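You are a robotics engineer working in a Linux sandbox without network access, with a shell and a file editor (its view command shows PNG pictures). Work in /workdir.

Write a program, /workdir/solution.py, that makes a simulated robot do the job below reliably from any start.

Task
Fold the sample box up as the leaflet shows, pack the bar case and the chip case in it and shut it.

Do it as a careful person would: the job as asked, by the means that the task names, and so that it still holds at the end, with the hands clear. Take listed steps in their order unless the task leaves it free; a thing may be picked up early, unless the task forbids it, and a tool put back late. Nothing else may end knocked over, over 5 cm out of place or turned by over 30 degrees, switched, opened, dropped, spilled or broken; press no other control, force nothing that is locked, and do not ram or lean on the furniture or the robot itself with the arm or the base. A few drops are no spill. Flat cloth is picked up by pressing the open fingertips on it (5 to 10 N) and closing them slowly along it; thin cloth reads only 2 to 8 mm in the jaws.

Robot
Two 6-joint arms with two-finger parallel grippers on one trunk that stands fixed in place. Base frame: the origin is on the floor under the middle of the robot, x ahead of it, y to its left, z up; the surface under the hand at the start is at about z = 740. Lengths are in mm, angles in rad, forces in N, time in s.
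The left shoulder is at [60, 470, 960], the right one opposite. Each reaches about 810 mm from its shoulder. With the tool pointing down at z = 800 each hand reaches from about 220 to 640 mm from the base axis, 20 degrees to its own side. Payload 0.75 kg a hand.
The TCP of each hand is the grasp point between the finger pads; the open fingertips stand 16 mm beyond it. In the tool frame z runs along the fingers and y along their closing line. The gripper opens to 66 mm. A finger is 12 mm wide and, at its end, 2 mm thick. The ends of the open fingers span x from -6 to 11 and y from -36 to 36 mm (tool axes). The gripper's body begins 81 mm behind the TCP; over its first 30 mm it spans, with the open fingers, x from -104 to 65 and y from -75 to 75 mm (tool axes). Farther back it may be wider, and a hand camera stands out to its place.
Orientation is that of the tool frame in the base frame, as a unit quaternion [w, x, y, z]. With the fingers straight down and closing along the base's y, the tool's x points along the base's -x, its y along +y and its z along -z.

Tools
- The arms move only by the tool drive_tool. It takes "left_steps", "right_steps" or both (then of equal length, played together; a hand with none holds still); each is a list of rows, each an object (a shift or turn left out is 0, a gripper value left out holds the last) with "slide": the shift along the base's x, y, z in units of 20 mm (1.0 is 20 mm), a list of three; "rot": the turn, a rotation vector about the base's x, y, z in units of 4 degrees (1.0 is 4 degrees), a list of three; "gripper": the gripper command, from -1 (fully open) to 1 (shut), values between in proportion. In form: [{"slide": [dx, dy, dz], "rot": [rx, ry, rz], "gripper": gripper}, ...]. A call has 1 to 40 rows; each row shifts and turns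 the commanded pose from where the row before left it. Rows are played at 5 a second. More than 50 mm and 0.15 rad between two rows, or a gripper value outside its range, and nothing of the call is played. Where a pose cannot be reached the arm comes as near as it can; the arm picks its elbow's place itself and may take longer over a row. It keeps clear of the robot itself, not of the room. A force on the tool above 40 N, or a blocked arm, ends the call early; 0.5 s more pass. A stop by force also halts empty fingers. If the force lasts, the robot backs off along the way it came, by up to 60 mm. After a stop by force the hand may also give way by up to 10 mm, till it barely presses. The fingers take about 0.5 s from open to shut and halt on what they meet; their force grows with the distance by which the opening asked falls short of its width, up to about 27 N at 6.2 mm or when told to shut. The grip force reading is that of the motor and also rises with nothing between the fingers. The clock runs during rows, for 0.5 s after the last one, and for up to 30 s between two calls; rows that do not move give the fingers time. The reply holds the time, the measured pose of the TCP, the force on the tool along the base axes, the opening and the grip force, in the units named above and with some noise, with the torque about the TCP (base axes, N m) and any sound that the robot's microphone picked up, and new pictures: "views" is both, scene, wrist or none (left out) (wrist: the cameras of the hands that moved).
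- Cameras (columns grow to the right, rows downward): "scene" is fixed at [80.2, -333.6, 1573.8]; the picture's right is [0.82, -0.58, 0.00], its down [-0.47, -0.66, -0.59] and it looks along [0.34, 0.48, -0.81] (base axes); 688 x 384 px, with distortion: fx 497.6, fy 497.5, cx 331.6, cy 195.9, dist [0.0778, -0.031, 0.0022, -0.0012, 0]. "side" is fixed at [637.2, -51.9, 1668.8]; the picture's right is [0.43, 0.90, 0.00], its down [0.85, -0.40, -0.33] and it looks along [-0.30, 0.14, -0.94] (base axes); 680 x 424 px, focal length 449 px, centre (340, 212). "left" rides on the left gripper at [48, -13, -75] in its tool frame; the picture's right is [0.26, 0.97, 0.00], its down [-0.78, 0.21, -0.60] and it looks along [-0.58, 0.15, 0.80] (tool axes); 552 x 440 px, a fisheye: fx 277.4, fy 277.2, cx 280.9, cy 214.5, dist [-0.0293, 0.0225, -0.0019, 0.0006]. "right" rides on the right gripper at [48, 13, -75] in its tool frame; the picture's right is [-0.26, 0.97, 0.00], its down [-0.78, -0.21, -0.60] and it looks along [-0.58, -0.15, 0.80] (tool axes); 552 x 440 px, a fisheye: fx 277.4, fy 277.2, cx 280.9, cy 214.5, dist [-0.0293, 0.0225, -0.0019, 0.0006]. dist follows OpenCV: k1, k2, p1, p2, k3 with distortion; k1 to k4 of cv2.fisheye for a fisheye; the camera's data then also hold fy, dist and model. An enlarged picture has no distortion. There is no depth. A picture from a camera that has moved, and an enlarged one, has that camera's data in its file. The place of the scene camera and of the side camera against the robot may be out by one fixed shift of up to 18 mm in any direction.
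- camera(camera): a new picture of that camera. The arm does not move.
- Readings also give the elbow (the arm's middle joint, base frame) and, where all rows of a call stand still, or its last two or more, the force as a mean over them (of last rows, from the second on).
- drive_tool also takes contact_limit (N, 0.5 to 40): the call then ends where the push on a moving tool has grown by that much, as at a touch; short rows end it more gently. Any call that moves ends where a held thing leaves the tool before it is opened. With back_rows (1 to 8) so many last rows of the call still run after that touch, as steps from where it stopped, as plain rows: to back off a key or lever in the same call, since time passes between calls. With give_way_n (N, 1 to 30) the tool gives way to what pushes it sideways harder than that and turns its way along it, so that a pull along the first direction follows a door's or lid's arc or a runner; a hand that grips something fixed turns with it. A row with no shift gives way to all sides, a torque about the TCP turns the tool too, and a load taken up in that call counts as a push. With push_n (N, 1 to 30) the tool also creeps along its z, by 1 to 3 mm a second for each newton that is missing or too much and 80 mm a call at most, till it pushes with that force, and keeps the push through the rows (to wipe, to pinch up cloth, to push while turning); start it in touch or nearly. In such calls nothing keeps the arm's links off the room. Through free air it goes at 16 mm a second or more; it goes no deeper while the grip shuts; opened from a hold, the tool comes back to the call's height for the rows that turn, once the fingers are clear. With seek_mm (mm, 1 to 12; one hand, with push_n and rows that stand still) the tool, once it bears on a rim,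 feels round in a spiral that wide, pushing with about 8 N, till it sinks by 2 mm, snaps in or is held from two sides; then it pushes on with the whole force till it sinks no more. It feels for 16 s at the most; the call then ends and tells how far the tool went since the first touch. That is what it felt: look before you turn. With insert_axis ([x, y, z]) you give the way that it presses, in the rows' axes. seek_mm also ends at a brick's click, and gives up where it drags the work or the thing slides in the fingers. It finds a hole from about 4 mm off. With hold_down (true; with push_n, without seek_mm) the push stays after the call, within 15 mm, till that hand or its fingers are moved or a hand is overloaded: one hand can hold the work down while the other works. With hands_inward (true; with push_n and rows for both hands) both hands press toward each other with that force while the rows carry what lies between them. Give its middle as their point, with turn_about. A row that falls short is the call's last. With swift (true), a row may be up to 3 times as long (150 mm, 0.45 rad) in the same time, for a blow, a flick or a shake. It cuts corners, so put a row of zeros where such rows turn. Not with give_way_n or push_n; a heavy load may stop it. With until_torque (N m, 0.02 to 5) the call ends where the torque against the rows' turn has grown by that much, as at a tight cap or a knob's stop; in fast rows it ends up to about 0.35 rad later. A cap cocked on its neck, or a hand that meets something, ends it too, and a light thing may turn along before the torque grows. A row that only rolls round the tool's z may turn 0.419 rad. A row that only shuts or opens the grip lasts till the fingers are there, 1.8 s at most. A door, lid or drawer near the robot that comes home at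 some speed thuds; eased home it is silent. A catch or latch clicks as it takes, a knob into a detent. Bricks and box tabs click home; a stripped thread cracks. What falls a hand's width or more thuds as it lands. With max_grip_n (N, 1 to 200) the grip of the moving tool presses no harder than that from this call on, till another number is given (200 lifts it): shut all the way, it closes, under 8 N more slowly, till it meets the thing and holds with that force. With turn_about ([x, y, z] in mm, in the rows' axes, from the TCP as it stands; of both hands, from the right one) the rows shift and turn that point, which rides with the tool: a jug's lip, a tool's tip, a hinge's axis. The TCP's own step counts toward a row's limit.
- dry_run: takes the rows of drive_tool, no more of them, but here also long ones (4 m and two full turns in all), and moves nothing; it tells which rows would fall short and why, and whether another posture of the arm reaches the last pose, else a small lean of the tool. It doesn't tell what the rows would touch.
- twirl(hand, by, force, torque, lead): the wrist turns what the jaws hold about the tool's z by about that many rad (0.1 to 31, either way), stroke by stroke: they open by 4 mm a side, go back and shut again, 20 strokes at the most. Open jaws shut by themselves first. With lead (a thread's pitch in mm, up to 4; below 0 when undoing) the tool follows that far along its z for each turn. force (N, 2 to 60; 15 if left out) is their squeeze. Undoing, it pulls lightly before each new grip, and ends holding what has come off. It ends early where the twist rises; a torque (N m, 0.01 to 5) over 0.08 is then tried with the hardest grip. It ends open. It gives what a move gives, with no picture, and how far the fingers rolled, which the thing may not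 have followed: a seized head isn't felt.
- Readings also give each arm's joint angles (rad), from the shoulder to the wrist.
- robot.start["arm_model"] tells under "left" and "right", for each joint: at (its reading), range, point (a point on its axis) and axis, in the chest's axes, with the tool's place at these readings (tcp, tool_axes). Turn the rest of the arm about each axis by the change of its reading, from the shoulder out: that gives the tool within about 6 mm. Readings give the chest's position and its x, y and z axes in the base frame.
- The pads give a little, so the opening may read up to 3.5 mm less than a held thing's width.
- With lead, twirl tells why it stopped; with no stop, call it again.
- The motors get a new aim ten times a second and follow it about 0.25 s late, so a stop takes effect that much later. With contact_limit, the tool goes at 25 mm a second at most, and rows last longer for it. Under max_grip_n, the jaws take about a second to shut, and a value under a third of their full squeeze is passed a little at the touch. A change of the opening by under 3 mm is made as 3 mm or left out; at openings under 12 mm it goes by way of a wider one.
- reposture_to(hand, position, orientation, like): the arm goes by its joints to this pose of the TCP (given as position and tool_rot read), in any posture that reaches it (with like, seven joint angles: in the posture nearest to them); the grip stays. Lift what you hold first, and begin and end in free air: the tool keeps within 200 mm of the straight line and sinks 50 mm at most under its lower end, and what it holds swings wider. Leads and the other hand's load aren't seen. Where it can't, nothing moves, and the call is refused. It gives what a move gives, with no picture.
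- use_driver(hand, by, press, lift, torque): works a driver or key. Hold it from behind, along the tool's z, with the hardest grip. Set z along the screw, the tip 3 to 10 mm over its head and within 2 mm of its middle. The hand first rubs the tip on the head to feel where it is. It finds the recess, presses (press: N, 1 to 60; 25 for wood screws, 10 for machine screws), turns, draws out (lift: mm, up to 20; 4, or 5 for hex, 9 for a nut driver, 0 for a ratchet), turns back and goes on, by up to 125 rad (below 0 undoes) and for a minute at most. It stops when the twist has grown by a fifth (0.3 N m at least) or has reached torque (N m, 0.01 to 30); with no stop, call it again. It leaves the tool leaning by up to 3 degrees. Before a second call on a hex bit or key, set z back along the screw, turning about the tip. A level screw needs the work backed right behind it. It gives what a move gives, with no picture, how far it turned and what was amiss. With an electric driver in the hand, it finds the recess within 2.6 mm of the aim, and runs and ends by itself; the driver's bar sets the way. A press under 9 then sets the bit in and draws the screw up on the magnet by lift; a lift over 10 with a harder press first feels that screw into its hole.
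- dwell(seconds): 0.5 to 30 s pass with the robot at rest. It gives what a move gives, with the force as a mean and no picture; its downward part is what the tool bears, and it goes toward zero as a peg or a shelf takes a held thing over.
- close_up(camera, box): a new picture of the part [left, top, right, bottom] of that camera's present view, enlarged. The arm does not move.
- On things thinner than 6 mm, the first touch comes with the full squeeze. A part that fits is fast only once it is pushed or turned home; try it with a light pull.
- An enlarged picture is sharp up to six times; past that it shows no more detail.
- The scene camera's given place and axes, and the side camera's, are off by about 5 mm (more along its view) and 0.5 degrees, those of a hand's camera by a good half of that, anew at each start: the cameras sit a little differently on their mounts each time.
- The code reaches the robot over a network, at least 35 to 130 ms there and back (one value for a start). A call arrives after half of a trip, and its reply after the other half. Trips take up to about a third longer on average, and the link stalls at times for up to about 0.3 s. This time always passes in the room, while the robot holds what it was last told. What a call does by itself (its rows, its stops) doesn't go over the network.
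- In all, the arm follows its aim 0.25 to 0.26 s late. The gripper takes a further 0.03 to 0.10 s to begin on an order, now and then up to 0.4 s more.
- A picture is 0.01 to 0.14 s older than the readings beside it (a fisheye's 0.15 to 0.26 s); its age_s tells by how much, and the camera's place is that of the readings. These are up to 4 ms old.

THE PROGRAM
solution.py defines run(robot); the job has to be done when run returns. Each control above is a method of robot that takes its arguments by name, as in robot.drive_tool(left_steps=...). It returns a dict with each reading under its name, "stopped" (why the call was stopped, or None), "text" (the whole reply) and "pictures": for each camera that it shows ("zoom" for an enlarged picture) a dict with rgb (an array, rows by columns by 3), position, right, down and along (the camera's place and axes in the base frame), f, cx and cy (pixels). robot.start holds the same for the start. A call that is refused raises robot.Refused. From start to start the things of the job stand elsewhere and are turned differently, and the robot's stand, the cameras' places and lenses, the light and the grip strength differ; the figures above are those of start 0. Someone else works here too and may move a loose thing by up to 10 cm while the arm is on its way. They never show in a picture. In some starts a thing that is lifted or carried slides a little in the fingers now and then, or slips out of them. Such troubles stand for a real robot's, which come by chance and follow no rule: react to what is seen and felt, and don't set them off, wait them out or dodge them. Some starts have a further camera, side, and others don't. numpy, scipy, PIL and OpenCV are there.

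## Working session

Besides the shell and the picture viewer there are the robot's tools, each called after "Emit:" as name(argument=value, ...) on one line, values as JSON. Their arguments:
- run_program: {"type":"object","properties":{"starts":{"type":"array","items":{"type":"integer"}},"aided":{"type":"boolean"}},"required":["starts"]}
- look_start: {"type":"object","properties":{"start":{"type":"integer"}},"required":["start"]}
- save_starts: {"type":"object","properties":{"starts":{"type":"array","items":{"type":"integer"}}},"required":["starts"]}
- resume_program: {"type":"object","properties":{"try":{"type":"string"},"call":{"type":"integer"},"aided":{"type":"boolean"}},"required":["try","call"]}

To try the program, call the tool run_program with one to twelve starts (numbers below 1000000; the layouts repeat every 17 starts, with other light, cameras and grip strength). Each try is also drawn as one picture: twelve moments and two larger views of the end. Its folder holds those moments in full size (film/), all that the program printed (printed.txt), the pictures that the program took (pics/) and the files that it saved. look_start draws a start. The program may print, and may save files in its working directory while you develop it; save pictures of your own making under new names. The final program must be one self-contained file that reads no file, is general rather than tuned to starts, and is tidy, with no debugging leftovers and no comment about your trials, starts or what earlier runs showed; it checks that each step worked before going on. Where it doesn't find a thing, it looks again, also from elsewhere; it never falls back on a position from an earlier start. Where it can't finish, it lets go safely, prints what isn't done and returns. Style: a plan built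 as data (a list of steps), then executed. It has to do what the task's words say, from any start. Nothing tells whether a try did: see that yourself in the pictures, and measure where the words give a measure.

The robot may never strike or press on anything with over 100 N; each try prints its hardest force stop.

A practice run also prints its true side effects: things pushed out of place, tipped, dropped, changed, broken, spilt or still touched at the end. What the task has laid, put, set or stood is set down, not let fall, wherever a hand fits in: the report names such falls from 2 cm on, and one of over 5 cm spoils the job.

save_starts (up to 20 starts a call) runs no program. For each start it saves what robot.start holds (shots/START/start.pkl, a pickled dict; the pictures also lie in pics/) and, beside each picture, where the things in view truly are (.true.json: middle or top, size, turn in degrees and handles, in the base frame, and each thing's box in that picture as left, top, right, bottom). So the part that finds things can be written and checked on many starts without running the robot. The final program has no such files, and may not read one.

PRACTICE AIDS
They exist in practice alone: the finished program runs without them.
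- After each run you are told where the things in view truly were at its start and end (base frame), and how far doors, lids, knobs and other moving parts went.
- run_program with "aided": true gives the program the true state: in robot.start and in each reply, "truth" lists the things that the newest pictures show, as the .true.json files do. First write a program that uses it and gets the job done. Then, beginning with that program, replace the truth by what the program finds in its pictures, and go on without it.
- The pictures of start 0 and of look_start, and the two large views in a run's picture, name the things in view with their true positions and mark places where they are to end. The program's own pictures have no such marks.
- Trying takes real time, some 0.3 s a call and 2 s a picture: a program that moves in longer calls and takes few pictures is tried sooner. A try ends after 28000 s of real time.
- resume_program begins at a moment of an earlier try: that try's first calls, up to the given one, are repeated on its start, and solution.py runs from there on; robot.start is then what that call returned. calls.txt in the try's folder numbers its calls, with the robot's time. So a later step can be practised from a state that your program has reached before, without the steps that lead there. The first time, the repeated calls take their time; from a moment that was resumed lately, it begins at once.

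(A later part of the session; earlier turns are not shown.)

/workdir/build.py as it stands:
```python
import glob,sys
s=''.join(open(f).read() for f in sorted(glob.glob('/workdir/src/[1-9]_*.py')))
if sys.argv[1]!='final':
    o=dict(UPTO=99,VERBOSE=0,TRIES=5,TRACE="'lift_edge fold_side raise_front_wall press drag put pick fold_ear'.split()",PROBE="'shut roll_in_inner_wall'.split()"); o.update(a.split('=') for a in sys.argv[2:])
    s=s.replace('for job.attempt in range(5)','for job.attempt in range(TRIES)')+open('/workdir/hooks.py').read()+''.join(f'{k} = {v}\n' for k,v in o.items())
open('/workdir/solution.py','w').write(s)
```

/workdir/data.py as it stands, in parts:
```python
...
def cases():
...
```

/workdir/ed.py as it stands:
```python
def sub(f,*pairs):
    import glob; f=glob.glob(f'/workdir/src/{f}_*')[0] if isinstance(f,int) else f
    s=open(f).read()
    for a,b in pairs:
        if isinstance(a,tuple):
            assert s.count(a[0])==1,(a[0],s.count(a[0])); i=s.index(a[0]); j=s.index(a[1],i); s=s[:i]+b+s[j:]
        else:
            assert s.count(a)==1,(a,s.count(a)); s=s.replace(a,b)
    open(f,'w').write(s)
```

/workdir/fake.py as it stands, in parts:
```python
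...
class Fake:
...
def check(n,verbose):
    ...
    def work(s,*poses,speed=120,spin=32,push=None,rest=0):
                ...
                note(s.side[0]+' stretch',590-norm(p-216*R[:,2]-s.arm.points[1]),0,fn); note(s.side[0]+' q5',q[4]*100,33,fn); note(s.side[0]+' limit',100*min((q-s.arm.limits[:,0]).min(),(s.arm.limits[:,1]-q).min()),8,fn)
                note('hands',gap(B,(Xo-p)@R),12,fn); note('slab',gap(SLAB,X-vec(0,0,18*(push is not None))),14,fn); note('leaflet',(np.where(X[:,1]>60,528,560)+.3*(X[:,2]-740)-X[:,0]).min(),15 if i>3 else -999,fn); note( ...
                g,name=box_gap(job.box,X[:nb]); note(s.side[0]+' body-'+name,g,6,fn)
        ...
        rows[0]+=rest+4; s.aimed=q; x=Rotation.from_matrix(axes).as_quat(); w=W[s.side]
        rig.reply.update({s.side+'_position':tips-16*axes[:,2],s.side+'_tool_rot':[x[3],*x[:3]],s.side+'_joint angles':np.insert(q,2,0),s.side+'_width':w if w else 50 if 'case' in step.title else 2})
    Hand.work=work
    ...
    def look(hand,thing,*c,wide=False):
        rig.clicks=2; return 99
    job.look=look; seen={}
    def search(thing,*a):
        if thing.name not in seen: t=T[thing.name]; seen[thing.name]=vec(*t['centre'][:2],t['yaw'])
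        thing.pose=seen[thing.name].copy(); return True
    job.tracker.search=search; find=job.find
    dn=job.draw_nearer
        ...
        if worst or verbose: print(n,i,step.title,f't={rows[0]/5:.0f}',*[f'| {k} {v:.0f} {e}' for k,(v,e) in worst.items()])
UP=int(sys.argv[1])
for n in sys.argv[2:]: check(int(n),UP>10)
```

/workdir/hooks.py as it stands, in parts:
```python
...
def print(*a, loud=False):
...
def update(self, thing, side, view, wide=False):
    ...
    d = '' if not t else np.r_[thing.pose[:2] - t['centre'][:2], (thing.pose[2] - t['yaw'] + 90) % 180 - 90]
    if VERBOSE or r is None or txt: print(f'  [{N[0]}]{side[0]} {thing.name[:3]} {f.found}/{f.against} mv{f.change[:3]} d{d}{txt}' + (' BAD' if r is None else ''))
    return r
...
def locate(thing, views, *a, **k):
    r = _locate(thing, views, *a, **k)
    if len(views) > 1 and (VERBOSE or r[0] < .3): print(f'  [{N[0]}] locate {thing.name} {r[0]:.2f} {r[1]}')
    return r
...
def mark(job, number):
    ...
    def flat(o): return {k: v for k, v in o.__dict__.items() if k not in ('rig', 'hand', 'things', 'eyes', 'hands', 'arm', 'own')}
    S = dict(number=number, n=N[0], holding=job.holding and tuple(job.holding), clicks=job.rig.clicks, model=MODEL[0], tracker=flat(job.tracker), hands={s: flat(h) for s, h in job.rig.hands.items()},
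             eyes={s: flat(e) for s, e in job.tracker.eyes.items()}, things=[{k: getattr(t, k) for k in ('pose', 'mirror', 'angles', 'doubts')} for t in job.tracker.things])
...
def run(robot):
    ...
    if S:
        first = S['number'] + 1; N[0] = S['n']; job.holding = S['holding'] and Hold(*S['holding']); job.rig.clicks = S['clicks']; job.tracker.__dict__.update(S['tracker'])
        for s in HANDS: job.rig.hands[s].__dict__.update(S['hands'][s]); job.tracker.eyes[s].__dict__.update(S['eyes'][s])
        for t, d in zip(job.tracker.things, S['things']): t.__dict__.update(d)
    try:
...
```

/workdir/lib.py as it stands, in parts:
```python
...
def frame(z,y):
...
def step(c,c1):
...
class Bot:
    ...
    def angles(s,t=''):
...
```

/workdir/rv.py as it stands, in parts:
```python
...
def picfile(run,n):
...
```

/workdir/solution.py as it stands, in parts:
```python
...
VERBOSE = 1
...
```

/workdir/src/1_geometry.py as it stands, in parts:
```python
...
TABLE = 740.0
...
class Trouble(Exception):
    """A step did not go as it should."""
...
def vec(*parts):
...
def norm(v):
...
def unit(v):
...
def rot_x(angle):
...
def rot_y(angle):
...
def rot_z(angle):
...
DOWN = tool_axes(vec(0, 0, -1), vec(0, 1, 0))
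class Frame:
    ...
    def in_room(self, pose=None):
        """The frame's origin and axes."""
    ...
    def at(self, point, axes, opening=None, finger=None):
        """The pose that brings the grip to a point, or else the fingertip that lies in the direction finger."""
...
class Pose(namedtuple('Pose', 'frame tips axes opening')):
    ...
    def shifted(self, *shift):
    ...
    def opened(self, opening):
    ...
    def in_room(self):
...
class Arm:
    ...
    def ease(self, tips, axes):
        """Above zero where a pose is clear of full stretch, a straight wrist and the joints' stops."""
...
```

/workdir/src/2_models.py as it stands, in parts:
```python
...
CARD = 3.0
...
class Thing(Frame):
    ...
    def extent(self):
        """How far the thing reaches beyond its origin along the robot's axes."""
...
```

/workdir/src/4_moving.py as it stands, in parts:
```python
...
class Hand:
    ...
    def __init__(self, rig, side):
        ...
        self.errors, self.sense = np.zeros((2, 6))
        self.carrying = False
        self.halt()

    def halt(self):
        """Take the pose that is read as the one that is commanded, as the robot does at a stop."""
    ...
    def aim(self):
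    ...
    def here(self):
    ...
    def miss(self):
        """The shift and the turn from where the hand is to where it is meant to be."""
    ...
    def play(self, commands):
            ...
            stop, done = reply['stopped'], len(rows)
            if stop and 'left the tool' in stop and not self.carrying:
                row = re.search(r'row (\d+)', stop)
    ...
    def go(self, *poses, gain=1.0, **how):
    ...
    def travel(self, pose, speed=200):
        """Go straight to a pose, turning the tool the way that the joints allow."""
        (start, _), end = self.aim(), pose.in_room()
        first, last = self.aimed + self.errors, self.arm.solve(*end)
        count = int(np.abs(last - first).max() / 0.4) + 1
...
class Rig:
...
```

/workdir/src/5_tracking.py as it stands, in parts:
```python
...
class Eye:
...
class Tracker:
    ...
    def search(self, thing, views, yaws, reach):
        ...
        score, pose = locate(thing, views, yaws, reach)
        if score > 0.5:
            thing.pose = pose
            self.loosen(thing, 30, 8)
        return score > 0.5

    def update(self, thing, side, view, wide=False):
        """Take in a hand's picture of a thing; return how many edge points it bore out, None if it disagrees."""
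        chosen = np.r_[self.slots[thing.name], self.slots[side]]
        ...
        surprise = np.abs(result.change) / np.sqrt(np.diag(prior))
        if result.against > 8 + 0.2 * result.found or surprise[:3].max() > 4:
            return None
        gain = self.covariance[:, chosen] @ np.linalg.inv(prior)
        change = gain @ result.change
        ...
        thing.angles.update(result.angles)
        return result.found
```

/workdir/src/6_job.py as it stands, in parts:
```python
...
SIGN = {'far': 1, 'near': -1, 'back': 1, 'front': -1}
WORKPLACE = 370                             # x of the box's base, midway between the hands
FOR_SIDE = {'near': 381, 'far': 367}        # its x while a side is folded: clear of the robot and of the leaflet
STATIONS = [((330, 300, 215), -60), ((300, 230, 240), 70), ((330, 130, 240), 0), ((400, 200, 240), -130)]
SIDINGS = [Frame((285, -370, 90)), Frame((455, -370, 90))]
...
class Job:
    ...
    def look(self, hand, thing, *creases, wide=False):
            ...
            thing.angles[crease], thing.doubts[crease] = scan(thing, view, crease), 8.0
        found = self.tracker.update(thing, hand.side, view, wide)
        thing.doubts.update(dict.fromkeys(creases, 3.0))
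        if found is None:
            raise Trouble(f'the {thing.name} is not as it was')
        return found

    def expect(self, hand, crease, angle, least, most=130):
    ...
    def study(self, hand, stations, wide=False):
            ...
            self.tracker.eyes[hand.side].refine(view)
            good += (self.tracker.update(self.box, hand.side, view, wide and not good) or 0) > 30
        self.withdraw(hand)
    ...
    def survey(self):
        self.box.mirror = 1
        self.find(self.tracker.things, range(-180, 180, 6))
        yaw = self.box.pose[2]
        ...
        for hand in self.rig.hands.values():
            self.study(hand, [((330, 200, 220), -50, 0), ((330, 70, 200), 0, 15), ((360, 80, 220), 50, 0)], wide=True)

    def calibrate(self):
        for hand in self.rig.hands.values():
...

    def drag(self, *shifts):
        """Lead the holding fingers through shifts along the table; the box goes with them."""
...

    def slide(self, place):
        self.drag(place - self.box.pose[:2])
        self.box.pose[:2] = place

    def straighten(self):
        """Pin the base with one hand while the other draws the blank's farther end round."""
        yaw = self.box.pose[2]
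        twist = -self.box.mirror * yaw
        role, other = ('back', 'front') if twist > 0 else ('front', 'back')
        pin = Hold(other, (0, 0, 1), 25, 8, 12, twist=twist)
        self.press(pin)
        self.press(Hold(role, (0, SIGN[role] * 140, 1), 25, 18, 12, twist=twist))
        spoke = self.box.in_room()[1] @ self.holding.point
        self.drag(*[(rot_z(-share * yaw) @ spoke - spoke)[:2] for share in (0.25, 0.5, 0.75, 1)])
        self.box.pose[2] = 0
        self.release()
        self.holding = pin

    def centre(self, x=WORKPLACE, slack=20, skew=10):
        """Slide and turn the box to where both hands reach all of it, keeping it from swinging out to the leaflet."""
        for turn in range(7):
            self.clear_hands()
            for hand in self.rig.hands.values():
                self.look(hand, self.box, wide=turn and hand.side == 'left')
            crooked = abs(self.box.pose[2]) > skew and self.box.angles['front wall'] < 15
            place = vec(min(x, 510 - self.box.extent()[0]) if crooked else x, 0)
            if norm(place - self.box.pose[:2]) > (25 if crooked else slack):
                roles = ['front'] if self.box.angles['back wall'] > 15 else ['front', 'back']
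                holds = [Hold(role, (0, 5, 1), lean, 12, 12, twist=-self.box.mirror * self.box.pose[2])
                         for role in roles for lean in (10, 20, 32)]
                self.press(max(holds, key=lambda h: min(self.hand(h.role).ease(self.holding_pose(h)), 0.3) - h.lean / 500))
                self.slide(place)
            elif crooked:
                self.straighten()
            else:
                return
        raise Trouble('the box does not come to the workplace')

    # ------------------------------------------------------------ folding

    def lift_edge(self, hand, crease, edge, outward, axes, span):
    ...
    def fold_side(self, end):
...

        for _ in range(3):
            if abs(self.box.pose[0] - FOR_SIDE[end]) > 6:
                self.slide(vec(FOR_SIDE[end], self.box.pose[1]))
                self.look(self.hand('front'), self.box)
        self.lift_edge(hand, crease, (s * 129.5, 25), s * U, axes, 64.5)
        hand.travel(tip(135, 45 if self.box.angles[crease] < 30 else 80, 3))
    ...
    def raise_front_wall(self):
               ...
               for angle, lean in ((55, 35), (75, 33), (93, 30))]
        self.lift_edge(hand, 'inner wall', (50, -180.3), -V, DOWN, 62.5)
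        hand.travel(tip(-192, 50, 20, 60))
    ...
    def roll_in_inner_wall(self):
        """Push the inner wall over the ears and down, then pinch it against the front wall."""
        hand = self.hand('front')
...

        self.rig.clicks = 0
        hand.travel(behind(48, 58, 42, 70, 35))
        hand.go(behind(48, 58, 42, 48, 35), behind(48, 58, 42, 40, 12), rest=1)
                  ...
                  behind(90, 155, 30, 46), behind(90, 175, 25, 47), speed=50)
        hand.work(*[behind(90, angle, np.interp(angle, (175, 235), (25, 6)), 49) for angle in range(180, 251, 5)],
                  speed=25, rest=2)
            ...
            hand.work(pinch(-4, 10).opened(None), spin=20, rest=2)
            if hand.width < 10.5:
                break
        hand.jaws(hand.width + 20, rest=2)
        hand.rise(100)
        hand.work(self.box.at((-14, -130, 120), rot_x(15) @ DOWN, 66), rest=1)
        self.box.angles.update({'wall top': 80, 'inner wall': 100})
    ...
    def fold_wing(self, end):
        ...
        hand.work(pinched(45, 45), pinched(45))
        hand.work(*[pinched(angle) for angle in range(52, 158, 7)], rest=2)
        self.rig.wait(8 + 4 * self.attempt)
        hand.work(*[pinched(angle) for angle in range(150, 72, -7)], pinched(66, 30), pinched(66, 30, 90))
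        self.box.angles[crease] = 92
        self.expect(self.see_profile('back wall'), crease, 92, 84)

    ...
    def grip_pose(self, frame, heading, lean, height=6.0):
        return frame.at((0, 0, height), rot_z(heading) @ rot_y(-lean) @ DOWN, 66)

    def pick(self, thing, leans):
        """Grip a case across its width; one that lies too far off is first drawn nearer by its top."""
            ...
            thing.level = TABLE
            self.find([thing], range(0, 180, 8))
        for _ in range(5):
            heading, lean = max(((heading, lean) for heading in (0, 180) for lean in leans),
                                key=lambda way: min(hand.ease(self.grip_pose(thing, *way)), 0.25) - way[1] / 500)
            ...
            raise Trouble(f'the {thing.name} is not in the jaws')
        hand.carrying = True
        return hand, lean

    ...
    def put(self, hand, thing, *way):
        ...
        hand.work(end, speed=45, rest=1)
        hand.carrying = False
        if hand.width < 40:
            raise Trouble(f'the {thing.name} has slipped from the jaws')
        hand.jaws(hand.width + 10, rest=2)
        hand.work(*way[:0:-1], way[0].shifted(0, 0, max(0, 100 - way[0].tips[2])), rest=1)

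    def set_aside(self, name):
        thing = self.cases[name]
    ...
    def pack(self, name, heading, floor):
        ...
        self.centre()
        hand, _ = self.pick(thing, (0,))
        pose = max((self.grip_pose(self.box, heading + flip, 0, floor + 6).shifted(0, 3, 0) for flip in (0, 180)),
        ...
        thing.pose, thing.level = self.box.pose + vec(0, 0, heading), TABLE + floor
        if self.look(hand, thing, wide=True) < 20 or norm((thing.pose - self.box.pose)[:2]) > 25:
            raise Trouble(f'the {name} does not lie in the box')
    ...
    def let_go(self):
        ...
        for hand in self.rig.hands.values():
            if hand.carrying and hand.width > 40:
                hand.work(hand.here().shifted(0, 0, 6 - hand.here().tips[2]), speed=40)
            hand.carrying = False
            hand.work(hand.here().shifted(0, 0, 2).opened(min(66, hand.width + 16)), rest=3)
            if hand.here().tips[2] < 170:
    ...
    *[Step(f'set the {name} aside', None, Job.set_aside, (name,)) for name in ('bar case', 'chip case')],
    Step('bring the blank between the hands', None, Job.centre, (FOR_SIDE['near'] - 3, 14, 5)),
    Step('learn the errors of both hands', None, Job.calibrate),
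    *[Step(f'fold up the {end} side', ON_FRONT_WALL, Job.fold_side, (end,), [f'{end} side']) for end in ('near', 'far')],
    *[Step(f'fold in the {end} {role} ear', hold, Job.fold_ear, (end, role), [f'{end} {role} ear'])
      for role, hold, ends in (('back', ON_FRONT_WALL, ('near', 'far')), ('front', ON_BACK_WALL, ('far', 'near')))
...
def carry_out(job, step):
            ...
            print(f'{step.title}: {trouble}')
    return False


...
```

```bash
cd /workdir; python3 - <<'E'
from ed import sub
sub(4,("        self.carrying = False\n        self.halt()","        self.picked_at = None\n        self.halt()"),
("if stop and 'left the tool' in stop and not self.carrying:","if stop and 'left the tool' in stop and not (self.picked_at and self.width < 40):"),
("""        (start, _), end = self.aim(), pose.in_room()
""","""        if self.ease(pose) < -0.2:
            raise Trouble(f'the {self.side} hand cannot reach there')
        (start, _), end = self.aim(), pose.in_room()
"""))
sub(5,("if result.against > 8 + 0.2 * result.found or surprise","if result.found < 25 or result.against > 8 + 0.2 * result.found or surprise"),
("        if score > 0.5:\n","        if score > 0.6:\n"),("return score > 0.5","return score > 0.6"),
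('''return how many edge points it bore out, None if it disagrees."""''','''return whether it agrees with what is known."""'''),
("            return None\n","            return False\n"),("        return result.found\n","        return True\n"))
sub(6,(("WORKPLACE = 370","STATIONS ="),""),
("""        found = self.tracker.update(thing, hand.side, view, wide)
""","""        agrees = self.tracker.update(thing, hand.side, view, wide)
"""),
("""        if found is None:
            raise Trouble(f'the {thing.name} is not as it was')
        return found
""","""        if not agrees:
            raise Trouble(f'the {thing.name} is not as it was')
"""),
("good += (self.tracker.update(self.box, hand.side, view, wide and not good) or 0) > 30","good += self.tracker.update(self.box, hand.side, view, wide and not good)"),
("self.find(self.tracker.things, range(-180, 180, 6))","self.find([self.box], range(-180, 180, 6))"),
("((360, 80, 220), 50, 0)], wide=True)\n","((360, 80, 220), 50, 0)], wide=True)\n        self.find(self.cases.values(), range(0, 180, 8))\n"),
(("    def drag(","    # ------------------------------------------------------------ folding"),'''    def slide(self, place):
        """Draw the box along the table under pressing fingertips, a little too far, as they slip on it."""
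        roles = ['front'] if self.box.angles['back wall'] > 15 else ['front', 'back']
        holds = [Hold(role, (0, 5, 2), lean, 10, 12, twist=-self.box.mirror * self.box.pose[2])
                 for role in roles for lean in (10, 20, 32)]
        hold = max(holds, key=lambda h: min(self.hand(h.role).ease(self.holding_pose(h)), 0.3) - h.lean / 500)
        hand, way = self.hand(hold.role), place - self.box.pose[:2]
        self.press(hold)
        hand.work(hand.here().shifted(*1.12 * way + 3 * unit(way), 0), push=-hold.force * Z, speed=50, rest=1)
        self.box.pose[:2] = place

    def straighten(self):
        """Pin the base with one hand while the other pushes the blank's farther end round by its edge."""
        twist = -self.box.mirror * self.box.pose[2]
        role, other, edge = ('back', 'front', vec(61, 238, 0)) if twist > 0 else ('front', 'back', vec(70, -150, 0))
        hand, axes = self.hand(role), rot_z(twist) @ rot_x(-12 * SIGN[role]) @ rot_z(90 * SIGN[role]) @ DOWN
        start = self.box.at(edge + 10 * U, axes, 0)
        arc = [self.box.at(rot_z(turn) @ edge, axes) for turn in np.linspace(0, twist + np.sign(twist), 6)]
        self.press(Hold(other, (0, 0, 2), 25, 8, 12, twist=twist))
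        self.approach(hand, start.shifted(0, 0, 4))
        hand.work(start, *arc, push=-4 * Z, speed=50, rest=2)
        hand.work(arc[-1].shifted(2, 0, 12))
        self.box.pose[2] = 0
        self.withdraw(hand)

    def centre(self):
        """Bring the box to where both hands reach all of it, keeping it from swinging out to the leaflet.

        Till its near side is up, it has to lie far enough out for a hand to fit between it and the robot.
        """
        x, slack, skew = (382, 7, 5) if self.box.angles['near side'] < 60 else (370, 20, 10)
        for turn in range(9):
            self.clear_hands()
            for hand in self.rig.hands.values():
                self.look(hand, self.box, wide=turn > 0)
            crooked = abs(self.box.pose[2]) > skew and self.box.angles['front wall'] < 15
            place = vec(np.clip(505 - self.box.extent()[0], 300, x) if crooked else x, 0)
            if (np.abs(place - self.box.pose[:2]) > (20 if crooked else slack, 20)).any():
                self.slide(place)
            elif crooked:
                self.straighten()
            else:
                return
        raise Trouble('the box does not come to the workplace')

'''),
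(("        for _ in range(3):\n            if abs(self.box.pose[0] - FOR_SIDE","        self.lift_edge(hand, crease, (s * 129.5"),""),
("""        self.lift_edge(hand, 'inner wall', (50""","""        if self.box.angles['front wall'] > 38:
            return
        self.lift_edge(hand, 'inner wall', (50"""),
(("        self.rig.clicks = 0\n","        hand.work(*[behind(90, angle"),'''        if self.box.angles['front wall'] > 80:
            return
        if self.box.angles['wall top'] < 25:
            above, down = (48, 58, 42, 70, 35), [(48, 58, 42, 48, 35), (48, 58, 42, 40, 12)]
            over = [(52, 64, 42), (62, 80, 40), (75, 105, 40), (86, 130, 36, 44), (90, 155, 30, 46)]
        else:
            above, down, over = (52, 162, 35, 35, 60), [(52, 162, 35, 52, 8)], [(75, 170, 30, 48, 4)]
        self.rig.clicks = 0
        hand.travel(behind(*above))
        hand.go(*[behind(*stage) for stage in down], rest=1)
        self.box.angles.update({'wall top': 54, 'inner wall': 56})
        hand.work(*[behind(*stage) for stage in over], behind(90, 175, 25, 47), speed=50)
'''),
("""            if hand.width < 10.5:
                break
""","""            if hand.width < 10.5:
                break
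        else:
            raise Trouble('the tabs stick on the base')
"""),
('''then pinch it against the front wall."""''','''then rock it against the front wall in a pinch."""'''),
("rot_z(heading) @ rot_y(-lean) @ DOWN, 66)\n","rot_z(heading) @ rot_y(-lean) @ DOWN, 66 if frame.level == TABLE else 61)\n"),
("def pick(self, thing, leans):","def pick(self, thing, leans, floor=CARD):"),
("""            self.find([thing], range(0, 180, 8))
        for _""","""            self.find([thing], range(0, 180, 8))
            thing.level += floor * (norm((thing.pose - self.box.pose)[:2]) < 45)
        for _"""),
("        hand.carrying = True\n","        hand.picked_at = pose.opened(None)\n"),
("""        hand.carrying = False
        if hand.width < 40:
            raise Trouble(f'the {thing.name} has slipped from the jaws')
""","""        if hand.width < 40:
            raise Trouble(f'the {thing.name} has slipped from the jaws')
        if hand.miss()[0][2] < -8:
            raise Trouble(f'the {thing.name} is caught on the way down')
        hand.picked_at = None
"""),
("self.pick(thing, (0,))","self.pick(thing, (0,), floor)"),
("if self.look(hand, thing, wide=True) < 20 or norm((thing.pose - self.box.pose)[:2]) > 25:","if locate(thing, [self.tracker.view(hand.side)], [thing.pose[2]], 12)[0] < 0.5:"),
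("""            if hand.carrying and hand.width > 40:
                hand.work(hand.here().shifted(0, 0, 6 - hand.here().tips[2]), speed=40)
            hand.carrying = False
""","""            if hand.picked_at and hand.width > 40:
                self.rise(hand)
                hand.travel(hand.picked_at.shifted(0, 0, 120), speed=120)
                hand.work(hand.picked_at, speed=45, rest=1)
            hand.picked_at = None
"""),
("Job.centre, (FOR_SIDE['near'] - 3, 14, 5))","Job.centre)"),
)
sub('hooks.py',("if VERBOSE or r is None or txt:","if VERBOSE or not r or txt:"),("(' BAD' if r is None else '')","('' if r else ' BAD')"),
("if len(views) > 1 and (VERBOSE or r[0] < .3): print","if (len(views) > 1 or a[1] < 20) and (VERBOSE or r[0] < .3): print"),
("job.rig.hands[s].__dict__.update(S['hands'][s]);","job.rig.hands[s].__dict__.update(S['hands'][s]); job.rig.hands[s].picked_at = None;"))
sub('fake.py',("(np.where(X[:,1]>60,528,560)+.3*(X[:,2]-740)-X[:,0]).min(),15 if i>3 else -999","(np.minimum(565,555-.236*(X[:,1]-40))+.65*(X[:,2]-740)-X[:,0]).min(),20 if i>2 else -999"),
("    job.look=look; seen={}","    job.look=look; seen={}; globals()['locate']=lambda *a:(1,0); c0=job.centre\n    def centre():\n        c0()\n        if i>3 and X0: job.box.pose[:]=X0\n    job.centre=centre"),
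("UP=int(sys.argv[1])","import os; X0=eval(os.environ.get('X0','None')); UP=int(sys.argv[1])"),("w if w else 50 if 'case' in step.title else 2","w if w else 50 if 'case' in step.title else 2"))
E
grep -n "carrying" src/*.py; for X in "(389,0,0)" "(389,20,-5)" "(389,-20,5)"; do echo $X; X0=$X python3 fake.py 21 13 | cut -c1-260 | grep "|" ; done
```

```text
(389,0,0)
13 6 fold up the far side t=227 | l stretch -2 fold_side:1020 | l limit 6 fold_side:1021
13 8 fold in the far back ear t=288 | l stretch -5 fold_ear:1045
13 9 fold in the far front ear t=338 | r stretch -5 fold_ear:1045
13 10 fold in the near front ear t=366 | hands 7 fold_ear:1045
13 11 raise the front wall t=408 | r body-far side 0 lift_edge:1003
13 12 roll in the inner wall t=432 | hands 1 roll_in_inner_wall:1102
13 15 fold in the far wing t=569 | leaflet 4 fold_wing:1203 | l body-flap -1 fold_wing:1195
13 16 fold in the near wing t=617 | l body-flap 1 fold_wing:1198
13 20 shut the box t=787 | l body-flap -1 shut:1338 | l body-lid -1 shut:1337
(389,20,-5)
13 6 fold up the far side t=227 | l limit 7 fold_side:1021 | leaflet 18 fold_side:1021
13 9 fold in the far front ear t=338 | r stretch -16 fold_ear:1045 | r limit -8 fold_ear:1045
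13 10 fold in the near front ear t=367 | hands 7 fold_ear:1045
13 11 raise the front wall t=408 | r body-far side 0 lift_edge:1003 | r limit 6 lift_edge:1003
13 12 roll in the inner wall t=432 | hands 1 roll_in_inner_wall:1102
13 14 raise the back wall t=522 | leaflet -6 raise_back_wall:1153
13 15 fold in the far wing t=569 | leaflet -20 fold_wing:1203 | l body-flap -1 fold_wing:1195
13 16 fold in the near wing t=617 | l body-flap 1 fold_wing:1198
13 18 pack the chip case t=684 | r stretch -8 put:1293
13 19 pack the bar case t=712 | r stretch -13 withdraw:894
13 20 shut the box t=791 | r stretch -15 withdraw:894 | leaflet 19 shut:1336 | l body-flap -1 shut:1338 | l body-lid -1 shut:1337
(389,-20,5)
13 6 fold up the far side t=227 | l stretch -3 fold_side:1020 | l limit 4 fold_side:1021
13 8 fold in the far back ear t=288 | l stretch -16 fold_ear:1045 | l limit -8 fold_ear:1045
13 10 fold in the near front ear t=366 | hands 7 fold_ear:1045
13 11 raise the front wall t=408 | r body-far side 0 lift_edge:1003
13 12 roll in the inner wall t=432 | hands 1 roll_in_inner_wall:1102
13 14 raise the back wall t=520 | l stretch -8 lead_flap:1129
13 15 fold in the far wing t=568 | l body-flap -1 fold_wing:1195
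13 16 fold in the near wing t=616 | l body-flap 1 fold_wing:1198
13 17 fold in the flap t=649 | l limit 6 lead_flap:1129
13 20 shut the box t=789 | l body-flap -1 shut:1338 | l body-lid -1 shut:1337
```

```bash
cd /workdir; for X in "(376,12,-4)" "(376,-12,4)" "(352,12,4)" "(352,-12,-4)" "(340,0,0)"; do echo $X; X0=$X python3 fake.py 21 13 | sed 's/| [lr] body-[a-z ]* -\?[0-9]* [a-z_]*:[0-9]*//g; s/| hands [0-9]* [a-z_]*:[0-9]*//g'| cut -c1-260 | grep "|" ; done
```

```text
(376,12,-4)
13 9 fold in the far front ear t=338 | r stretch -2 fold_ear:1045
13 14 raise the back wall t=522 | leaflet 15 raise_back_wall:1153
13 15 fold in the far wing t=570 | leaflet -2 fold_wing:1203 
13 20 shut the box t=790 | r stretch -1 withdraw:894  
(376,-12,4)
13 5 fold up the near side t=190 | slab 9 fold_side:1021
13 8 fold in the far back ear t=288 | l stretch -2 fold_ear:1045
(352,12,4)
13 5 fold up the near side t=189 | slab -12 fold_side:1021
(352,-12,-4)
13 5 fold up the near side t=190 | slab -5 fold_side:1021
(340,0,0)
13 5 fold up the near side t=190 | slab -15 lift_edge:1001
```

```bash
cd /workdir; python3 - <<'E'
from ed import sub
sub(6,("else (370, 20, 10)","else (358, 14, 10)"),("(20 if crooked else slack, 20)","(20 if crooked else slack, 15)"),
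("""    *[Step(f'fold up the {end} side', ON_FRONT_WALL, Job.fold_side, (end,), [f'{end} side']) for end in ('near', 'far')],
""","""    Step('fold up the near side', ON_FRONT_WALL, Job.fold_side, ('near',), ['near side']),
    Step('draw the box nearer', None, Job.centre),
    Step('fold up the far side', ON_FRONT_WALL, Job.fold_side, ('far',), ['far side']),
"""),
# experiment
("""        hand.work(*[pinched(angle) for angle in range(52, 158, 7)], rest=2)
""","""        for a in (52, 94, 122, 143):
            hand.work(*[pinched(angle) for angle in range(a, {52: 94, 94: 122, 122: 143, 143: 158}[a], 7)], rest=2)
            self.rig.picture(hand.side)
"""),
("""        self.box.angles[crease] = 92
        self.expect(self.see""","""        self.rig.picture(hand.side)
        self.box.angles[crease] = 92
        self.expect(self.see"""))
sub('hooks.py',("first = S['number'] + 1;","first = S['number'] + 1 + (S['number'] >= 5 and 'v2' not in S);"),("S = dict(number=number,","S = dict(v2=1, number=number,"))
E
for n in 0 3 4 9 10 15 16; do python3 fake.py 4 $n; done; python3 build.py dev UPTO=17 TRIES=1 VERBOSE=1 "PROBE=['fold_wing']"
```

```text
0 1 set the bar case aside t=48 | slab 8 jaws:656
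0 3 bring the blank between the hands t=152 | leaflet 6 straighten:964
9 3 bring the blank between the hands t=153 | slab 9 approach:906
10 3 bring the blank between the hands t=155 | leaflet -3 straighten:964
15 3 bring the blank between the hands t=165 | leaflet 0 press:921
   draw nearer
16 3 bring the blank between the hands t=167 | leaflet -47 press:921
```

Emit:
resume_program(try="056_start32", call=706, aided=true)

```text
start 32: the program ran to its end; ended at 1406 s after 74 calls; force stops 2, the hardest at 40 N; side effects: sample box is still touched; picture: runs/059_start32/film.png
truly, at the start (base frame, mm): sample box middle [482.0, 217.0, 741.0], turned 162.0 degrees; bar case middle [377.0, -119.0, 748.0], turned 175.0 degrees; sample box inside top [482.0, 215.0, 743.0], turned 162.0 degrees; chip case middle [505.0, -125.0, 748.0], turned -88.0 degrees; sample box front wall middle [509.0, 298.0, 741.0], turned to -0.0 degrees (shut 90.0, open 0.0); sample box right side middle [387.0, 249.0, 741.0], turned to -0.0 degrees (shut 90.0, open 0.0); sample box right front ear middle [413.0, 327.0, 741.0], turned to -0.0 degrees (shut 90.0, open 0.0); sample box wall top middle [520.0, 329.0, 741.0], turned to -0.0 degrees (shut 90.0, open 0.0); sample box inner wall middle [530.0, 359.0, 741.0], turned to -0.0 degrees (shut 90.0, open 0.0); sample box back wall middle [455.0, 135.0, 741.0], turned to -0.0 degrees (shut 90.0, open 0.0); sample box right back ear middle [361.0, 170.0, 741.0], turned to 0.0 degrees (shut 90.0, open 0.0); sample box left side middle [578.0, 185.0, 741.0], turned to -0.0 degrees (shut 90.0, open 0.0); sample box left front ear middle [604.0, 263.0, 741.0], turned to -0.0 degrees (shut 90.0, open 0.0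); sample box left back ear middle [551.0, 107.0, 741.0], turned to 0.0 degrees (shut 90.0, open 0.0); sample box lid flap middle [406.0, -13.0, 741.0], turned to -0.0 degrees (shut 90.0, open 0.0); sample box lid middle [430.0, 59.0, 741.0], turned to -0.0 degrees (shut 90.0, open 0.0)
truly, at the end (base frame, mm): sample box middle [363.0, 7.0, 741.0], turned 173.0 degrees; bar case middle [287.0, -369.0, 748.0], turned -89.0 degrees; sample box inside top [363.0, 5.0, 743.0], turned 173.0 degrees; chip case middle [455.0, -372.0, 748.0], turned 91.0 degrees; sample box inner wall middle [369.0, 56.0, 772.0], turned to 96.3 degrees (shut 90.0, open 0.0); sample box front wall middle [370.0, 63.0, 771.0], turned to 89.6 degrees (shut 90.0, open 0.0); sample box wall top middle [369.0, 60.0, 800.0], turned to 83.0 degrees (shut 90.0, open 0.0); sample box right front ear middle [327.0, 64.0, 771.0], turned to 89.6 degrees (shut 90.0, open 0.0); sample box left front ear middle [412.0, 55.0, 771.0], turned to 89.6 degrees (shut 90.0, open 0.0); sample box right back ear middle [315.0, -41.0, 770.0], turned to 90.6 degrees (shut 90.0, open 0.0); sample box right side middle [292.0, 15.0, 771.0], turned to 89.9 degrees (shut 90.0, open 0.0); sample box left back ear middle [399.0, -51.0, 771.0], turned to 90.4 degrees (shut 90.0, open 0.0); sample box left side middle [435.0, -2.0, 771.0], turned to 88.8 degrees (shut 90.0, open 0.0); sample box back wall middle [354.0, -73.0, 759.0], turned to 38.0 degrees (shut 90.0, open 0.0); sample box right lid wing middle [283.0, -112.0, 829.0], turned to 93.7 degrees (shut 90.0, open 0.0); sample box lid middle [347.0, -132.0, 813.0], turned to 6.5 degrees (shut 90.0, open 0.0)
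truly, parts that move: sample box front wall turns from 90 (shut) to 0 (open) degrees: -0 at the start, -3.1 to 90.5 on the way, 89.6 at the end; sample box right side turns from 90 (shut) to 0 (open) degrees: -0 at the start, -0 to 149.9 on the way, 89.9 at the end; sample box right front ear turns from 90 (shut) to 0 (open) degrees: -0 at the start, -32.7 to 153 on the way, 89.6 at the end; sample box wall top turns from 90 (shut) to 0 (open) degrees: -0 at the start, -0.9 to 96.7 on the way, 83 at the end; sample box inner wall turns from 90 (shut) to 0 (open) degrees: -0 at the start, -0.1 to 108.6 on the way, 96.3 at the end; sample box back wall turns from 90 (shut) to 0 (open) degrees: -0 at the start, -0.5 to 90.4 on the way, 38 at the end; sample box right back ear turns from 90 (shut) to 0 (open) degrees: 0 at the start, -33.1 to 153 on the way, 90.6 at the end; sample box left side turns from 90 (shut) to 0 (open) degrees: -0 at the start, -0 to 146.9 on the way, 88.8 at the end
```

```bash
cd /workdir; cat runs/059_start32/dev.txt | cut -c1-150
```

```text
    [707]r fold_wing:19 e[-1.3  0.5 -0.3] F[1 0 4] w60.1/0.0
    [708]r fold_wing:20 e[-1.   1.7 -0.8] F[-6  5  2] w60.1/0.0
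    [709]r fold_wing:21 e[ 0.7 -0.5  0.7] F[-8  6  4] w2.0/21.9
       box 364 7 741 173.0 0 bw=44 fbe=90 ffe=90 fs=89 fw=90 iw=96 lid=7 nbe=91 nfe=90 ns=90 wt=83
    [711]r fold_wing:23 e[ 2.5 -1.   1.6] F[ 8 -4 -3] w2.0/22.4
       box 364 7 741 173.0 0 fw=116 lid=5
    [714]r fold_wing:26 e[ 0.8 -1.3  1.7] F[-8  7  2] w2.0/22.2
       box 364 7 741 173.0 0 fw=66
    [716]r fold_wing:27 e[ 2.2 -1.5  1.6] F[-6  6  1] w30.0/0.1
       box 364 7 741 173.0 0 
    [718]r fold_wing:28 e[ 1.9 -1.2 -1.5] F[ 5 -3 -4] w30.0/0.0
       box 364 7 741 173.0 0 f=2
    [720]r fold_wing:30 e[ 1.7 -1.6  1.2] F[1 0 4] w58.1/0.1
    [721]r fold_wing:31 e[ 0.1  1.7 -0.7] F[-1  1 -6] w58.1/0.0
       box 364 7 741 173.0 0 
    [723]r fold_wing:33 e[ 1.1  1.2 -1.5] F[ 9 -5 -4] w55.0/0.2
       box 364 7 741 173.0 0 fw=94
    [726]r fold_wing:33 e[ 2.8  2.1 -0.3] F[10 -5 -4] w44.5/0.1
       box 364 7 741 173.0 0 fw=120
    [729]r fold_wing:33 e[1.7 1.3 0.5] F[ 8 -5  0] w33.1/0.6
       box 364 7 741 173.0 0 fw=137
    [732]r fold_wing:33 e[ 2.9  1.6 -0.7] F[ 9 -5  0] w20.3/0.7
       box 363 7 741 173.0 0 fw=157 lid=6
    [736]r fold_wing:36 e[ 0.6 -0.2 -0.7] F[ 8 -5 -3] w58.9/0.0
       box 363 7 741 173.0 0 bw=40 fw=87
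  [741]r sam 189/0 mv[-1.2 -0.2 -0.3] d[ 2.  -0.2 -0.6] bw=39/40 fbe=95/90
  [742]r sam 191/0 mv[ 0.5 -0.2 -0.1] d[ 2.5 -0.3 -0.7] fw=87
=== 16 fold in the far wing | call 743 t 1353
    [744]r fold_wing:19 e[0.7 0.3 3.1] F[ 7 -5 -1] w60.1/0.1
    [745]r fold_wing:20 e[ 0.   2.6 -5.8] F[-2  6  4] w60.1/0.0
    [746]r fold_wing:21 e[ 0.4 -1.4  0.3] F[ 2 -6 -5] w2.0/21.6
       box 363 7 741 173.0 0 
    [748]r fold_wing:23 e[ 0.3 -1.9  1.3] F[-5  5  2] w2.0/22.1
       box 363 6 741 173.0 0 f=-14 lid=5 nw=116
    [751]r fold_wing:26 e[ 1.1 -1.4  1.9] F[ 5 -4 -4] w2.0/22.0
       box 363 7 741 173.0 0 bw=44 lid=1 nw=67
    [753]r fold_wing:27 e[-0.  -1.8  2.2] F[ 5 -6 -4] w30.0/0.0
       box 363 7 741 173.0 0 lid=4
    [755]r fold_wing:28 e[-0.7 -1.7  3.5] F[ 3 -5 -4] w30.0/0.0
       box 363 7 741 173.0 0 f=1
    [757]r fold_wing:30 e[-0.  -1.2  1.8] F[-1 -2  3] w58.1/0.1
    [758]r fold_wing:31 e[0.4 0.5 0.2] F[ 1  2 -6] w58.1/0.0
       box 363 7 741 173.0 0 
    [760]r fold_wing:33 e[-2.2 -0.5 -1.7] F[-5  6  1] w55.4/0.2
       box 363 7 741 173.0 0 nw=92
    [763]r fold_wing:33 e[-2.6 -0.3 -1.8] F[-7  6  2] w44.5/0.3
       box 363 7 741 173.0 0 lid=6 nw=121
    [766]r fold_wing:33 e[-3.5 -0.5 -1.4] F[-8  6  2] w32.8/0.5
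       box 363 7 741 173.0 0 nw=136
    [769]r fold_wing:33 e[-1.6 -0.9 -1.7] F[-6  4  2] w18.3/0.5
       box 363 7 741 173.0 0 nw=160
    [773]r fold_wing:36 e[ 1.  -0.4  2.4] F[ 4 -6 -3] w58.5/0.2
       box 363 7 741 173.0 0 bw=38 nw=94
  [778]r sam 204/0 mv[ 0.2 -0.5  0.5] d[ 2.7 -0.8 -0.2] bw=35/38
  [779]r sam 202/0 mv[-0.2  0.1  0.1] d[ 2.5 -0.7 -0.1] nw=91/94
=== 17 fold in the near wing | call 780 t 1406
```

```bash
cd /workdir; python3 - <<'E'
from rv import *
from PIL import Image
cs=[int(x.split()[0]) for x in open('runs/059_start32/calls.txt') if x.split()[-1]=='camera']
ims=[]
for n in cs:
    if n>706 and picfile('059_start32',n).endswith('right'): print(n,end=' '); ims.append(np.array(Image.open(picfile('059_start32',n)+'.png').convert('RGB')))
sheet([ims[i] for i in (0,2,3,4,7,9,10,11)],4,scale=.8)
E
python3 - <<'E'
import os; os.chdir('/workdir')
from ed import sub
sub(6,(("        for a in (52, 94, 122, 143):","        self.box.angles[crease] = 92"),"""        hand.work(*[pinched(angle) for angle in range(52, 158, 7)], rest=2)
        self.rig.wait(8 + 4 * self.attempt)
        hand.work(pinched(157))
        hand.work(*[pinched(angle) for angle in range(150, 114, -7)])
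        hand.work(*[pinched(angle) for angle in range(108, 72, -7)])
        hand.work(pinched(66, 30))
        hand.work(pinched(66, 30, 90))
"""))
E
python3 build.py dev UPTO=17 TRIES=1 VERBOSE=1 "PROBE=['fold_wing']"
```

```text
725 728 731 734 738 741 742 762 765 768 771 775 778 779 
```

View /workdir/a.png

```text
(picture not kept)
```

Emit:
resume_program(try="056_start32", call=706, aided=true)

```text
start 32: the program ran to its end; ended at 1407 s after 70 calls; force stops 0; side effects: sample box is still touched; sample box inner is still touched; picture: runs/060_start32/film.png
truly, at the start (base frame, mm): sample box middle [482.0, 217.0, 741.0], turned 162.0 degrees; bar case middle [377.0, -119.0, 748.0], turned 175.0 degrees; sample box inside top [482.0, 215.0, 743.0], turned 162.0 degrees; chip case middle [505.0, -125.0, 748.0], turned -88.0 degrees; sample box front wall middle [509.0, 298.0, 741.0], turned to -0.0 degrees (shut 90.0, open 0.0); sample box right side middle [387.0, 249.0, 741.0], turned to -0.0 degrees (shut 90.0, open 0.0); sample box right front ear middle [413.0, 327.0, 741.0], turned to -0.0 degrees (shut 90.0, open 0.0); sample box wall top middle [520.0, 329.0, 741.0], turned to -0.0 degrees (shut 90.0, open 0.0); sample box inner wall middle [530.0, 359.0, 741.0], turned to -0.0 degrees (shut 90.0, open 0.0); sample box back wall middle [455.0, 135.0, 741.0], turned to -0.0 degrees (shut 90.0, open 0.0); sample box right back ear middle [361.0, 170.0, 741.0], turned to 0.0 degrees (shut 90.0, open 0.0); sample box left side middle [578.0, 185.0, 741.0], turned to -0.0 degrees (shut 90.0, open 0.0); sample box left front ear middle [604.0, 263.0, 741.0], turned to -0.0 degrees (shut 90.0, open 0.0); sample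 box left back ear middle [551.0, 107.0, 741.0], turned to 0.0 degrees (shut 90.0, open 0.0); sample box lid flap middle [406.0, -13.0, 741.0], turned to -0.0 degrees (shut 90.0, open 0.0); sample box lid middle [430.0, 59.0, 741.0], turned to -0.0 degrees (shut 90.0, open 0.0)
truly, at the end (base frame, mm): sample box middle [362.0, 6.0, 741.0], turned 174.0 degrees; bar case middle [287.0, -369.0, 748.0], turned -89.0 degrees; sample box inside top [362.0, 4.0, 743.0], turned 174.0 degrees; chip case middle [455.0, -372.0, 748.0], turned 91.0 degrees; sample box inner wall middle [368.0, 55.0, 772.0], turned to 96.3 degrees (shut 90.0, open 0.0); sample box front wall middle [369.0, 62.0, 771.0], turned to 89.6 degrees (shut 90.0, open 0.0); sample box wall top middle [368.0, 59.0, 800.0], turned to 83.0 degrees (shut 90.0, open 0.0); sample box right back ear middle [314.0, -42.0, 770.0], turned to 90.6 degrees (shut 90.0, open 0.0); sample box right side middle [291.0, 14.0, 771.0], turned to 89.9 degrees (shut 90.0, open 0.0); sample box left back ear middle [399.0, -51.0, 771.0], turned to 90.4 degrees (shut 90.0, open 0.0); sample box left side middle [434.0, -2.0, 771.0], turned to 88.9 degrees (shut 90.0, open 0.0); sample box back wall middle [353.0, -74.0, 758.0], turned to 34.4 degrees (shut 90.0, open 0.0); sample box right lid wing middle [275.0, -120.0, 823.0], turned to 75.7 degrees (shut 90.0, open 0.0); sample box lid middle [346.0, -138.0, 806.0], turned to 3.5 degrees (shut 90.0, open 0.0); sample box left lid wing middle [412.0, -136.0, 823.0], turned to 93.5 degrees (shut 90.0, open 0.0); sample box lid flap middle [339.0, -198.0, 853.0], turned to 0.3 degrees (shut 90.0, open 0.0)
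truly, parts that move: sample box front wall turns from 90 (shut) to 0 (open) degrees: -0 at the start, -0 to 89.6 on the way, 89.6 at the end; sample box right side turns from 90 (shut) to 0 (open) degrees: -0 at the start, -0 to 90 on the way, 89.9 at the end; sample box right front ear turns from 90 (shut) to 0 (open) degrees: -0 at the start, -0 to -0 on the way, -0 at the end; sample box wall top turns from 90 (shut) to 0 (open) degrees: -0 at the start, -0 to 83 on the way, 83 at the end; sample box inner wall turns from 90 (shut) to 0 (open) degrees: -0 at the start, -0 to 96.3 on the way, 96.3 at the end; sample box back wall turns from 90 (shut) to 0 (open) degrees: -0 at the start, -0 to 48.3 on the way, 34.4 at the end; sample box right back ear turns from 90 (shut) to 0 (open) degrees: 0 at the start, 0 to 90.7 on the way, 90.6 at the end; sample box left side turns from 90 (shut) to 0 (open) degrees: -0 at the start, -0 to 88.9 on the way, 88.9 at the end
```

```bash
cd /workdir; cat runs/060_start32/dev.txt | cut -c1-150 | grep -A12 "wing:32"
```

```text
    [723]r fold_wing:32 e[4.  0.6 0.6] F[ 9 -4 -4] w18.3/1.1
       box 363 7 741 173.0 0 fw=158
    [726]r fold_wing:34 e[2.1 1.2 0.8] F[-4  6  2] w18.3/1.1
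       box 363 7 741 173.0 0 
    [728]r fold_wing:35 e[-0.4 -0.7 -0.6] F[-7  4  1] w44.1/0.4
       box 363 7 741 173.0 0 bw=43 fw=118 lid=6
    [730]r fold_wing:36 e[-0.4  0.3 -0.9] F[-7  5  2] w58.1/0.0
       box 363 7 741 173.0 0 fw=94
    [732]r fold_wing:37 e[-0.1 -0.1  0.3] F[ 1 -1  3] w58.1/0.1
       box 363 7 741 173.0 0 
    [734]r fold_wing:38 e[ 1.7 -0.9  1. ] F[ 7 -4 -4] w58.1/0.0
       box 363 7 741 173.0 0 
  [738]r sam 185/0 mv[-0.6 -0.3 -0.4] d[ 2.6 -0.3 -0.6] bw=40/42 fbe=95/90
--
    [757]r fold_wing:32 e[-2.6 -0.1 -2. ] F[-7  5  2] w20.3/1.2
       box 362 6 741 174.0 0 bw=43 nw=157
    [760]r fold_wing:34 e[-1.4  0.4 -0.7] F[ 5 -7 -7] w19.9/1.3
       box 363 6 741 174.0 0 
    [762]r fold_wing:35 e[4.7 0.7 0.6] F[ 9 -8 -7] w44.1/4.0
       box 362 6 741 173.0 0 nw=122
    [764]r fold_wing:36 e[3.6 0.2 0.7] F[ 5 -9 -2] w59.3/4.8
       box 362 6 741 173.0 0 bw=40 f=8 lid=4 nw=84
    [766]r fold_wing:37 e[-1.4 -1.   1.8] F[ 0 -6  4] w61.2/11.1
       box 362 6 741 173.0 0 bw=24 f=17 lid=12 nw=72
   STOP[768] stopped in row 3 (right hand): the held thing left the tool; the commanded pose is now the measured 
    [770]r fold_wing:38 e[ 2.  -3.9  2.6] F[ 5 -6 -4] w59.3/0.1
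       box 362 6 741 174.0 0 bw=34 f=0 lid=4 nw=76
```

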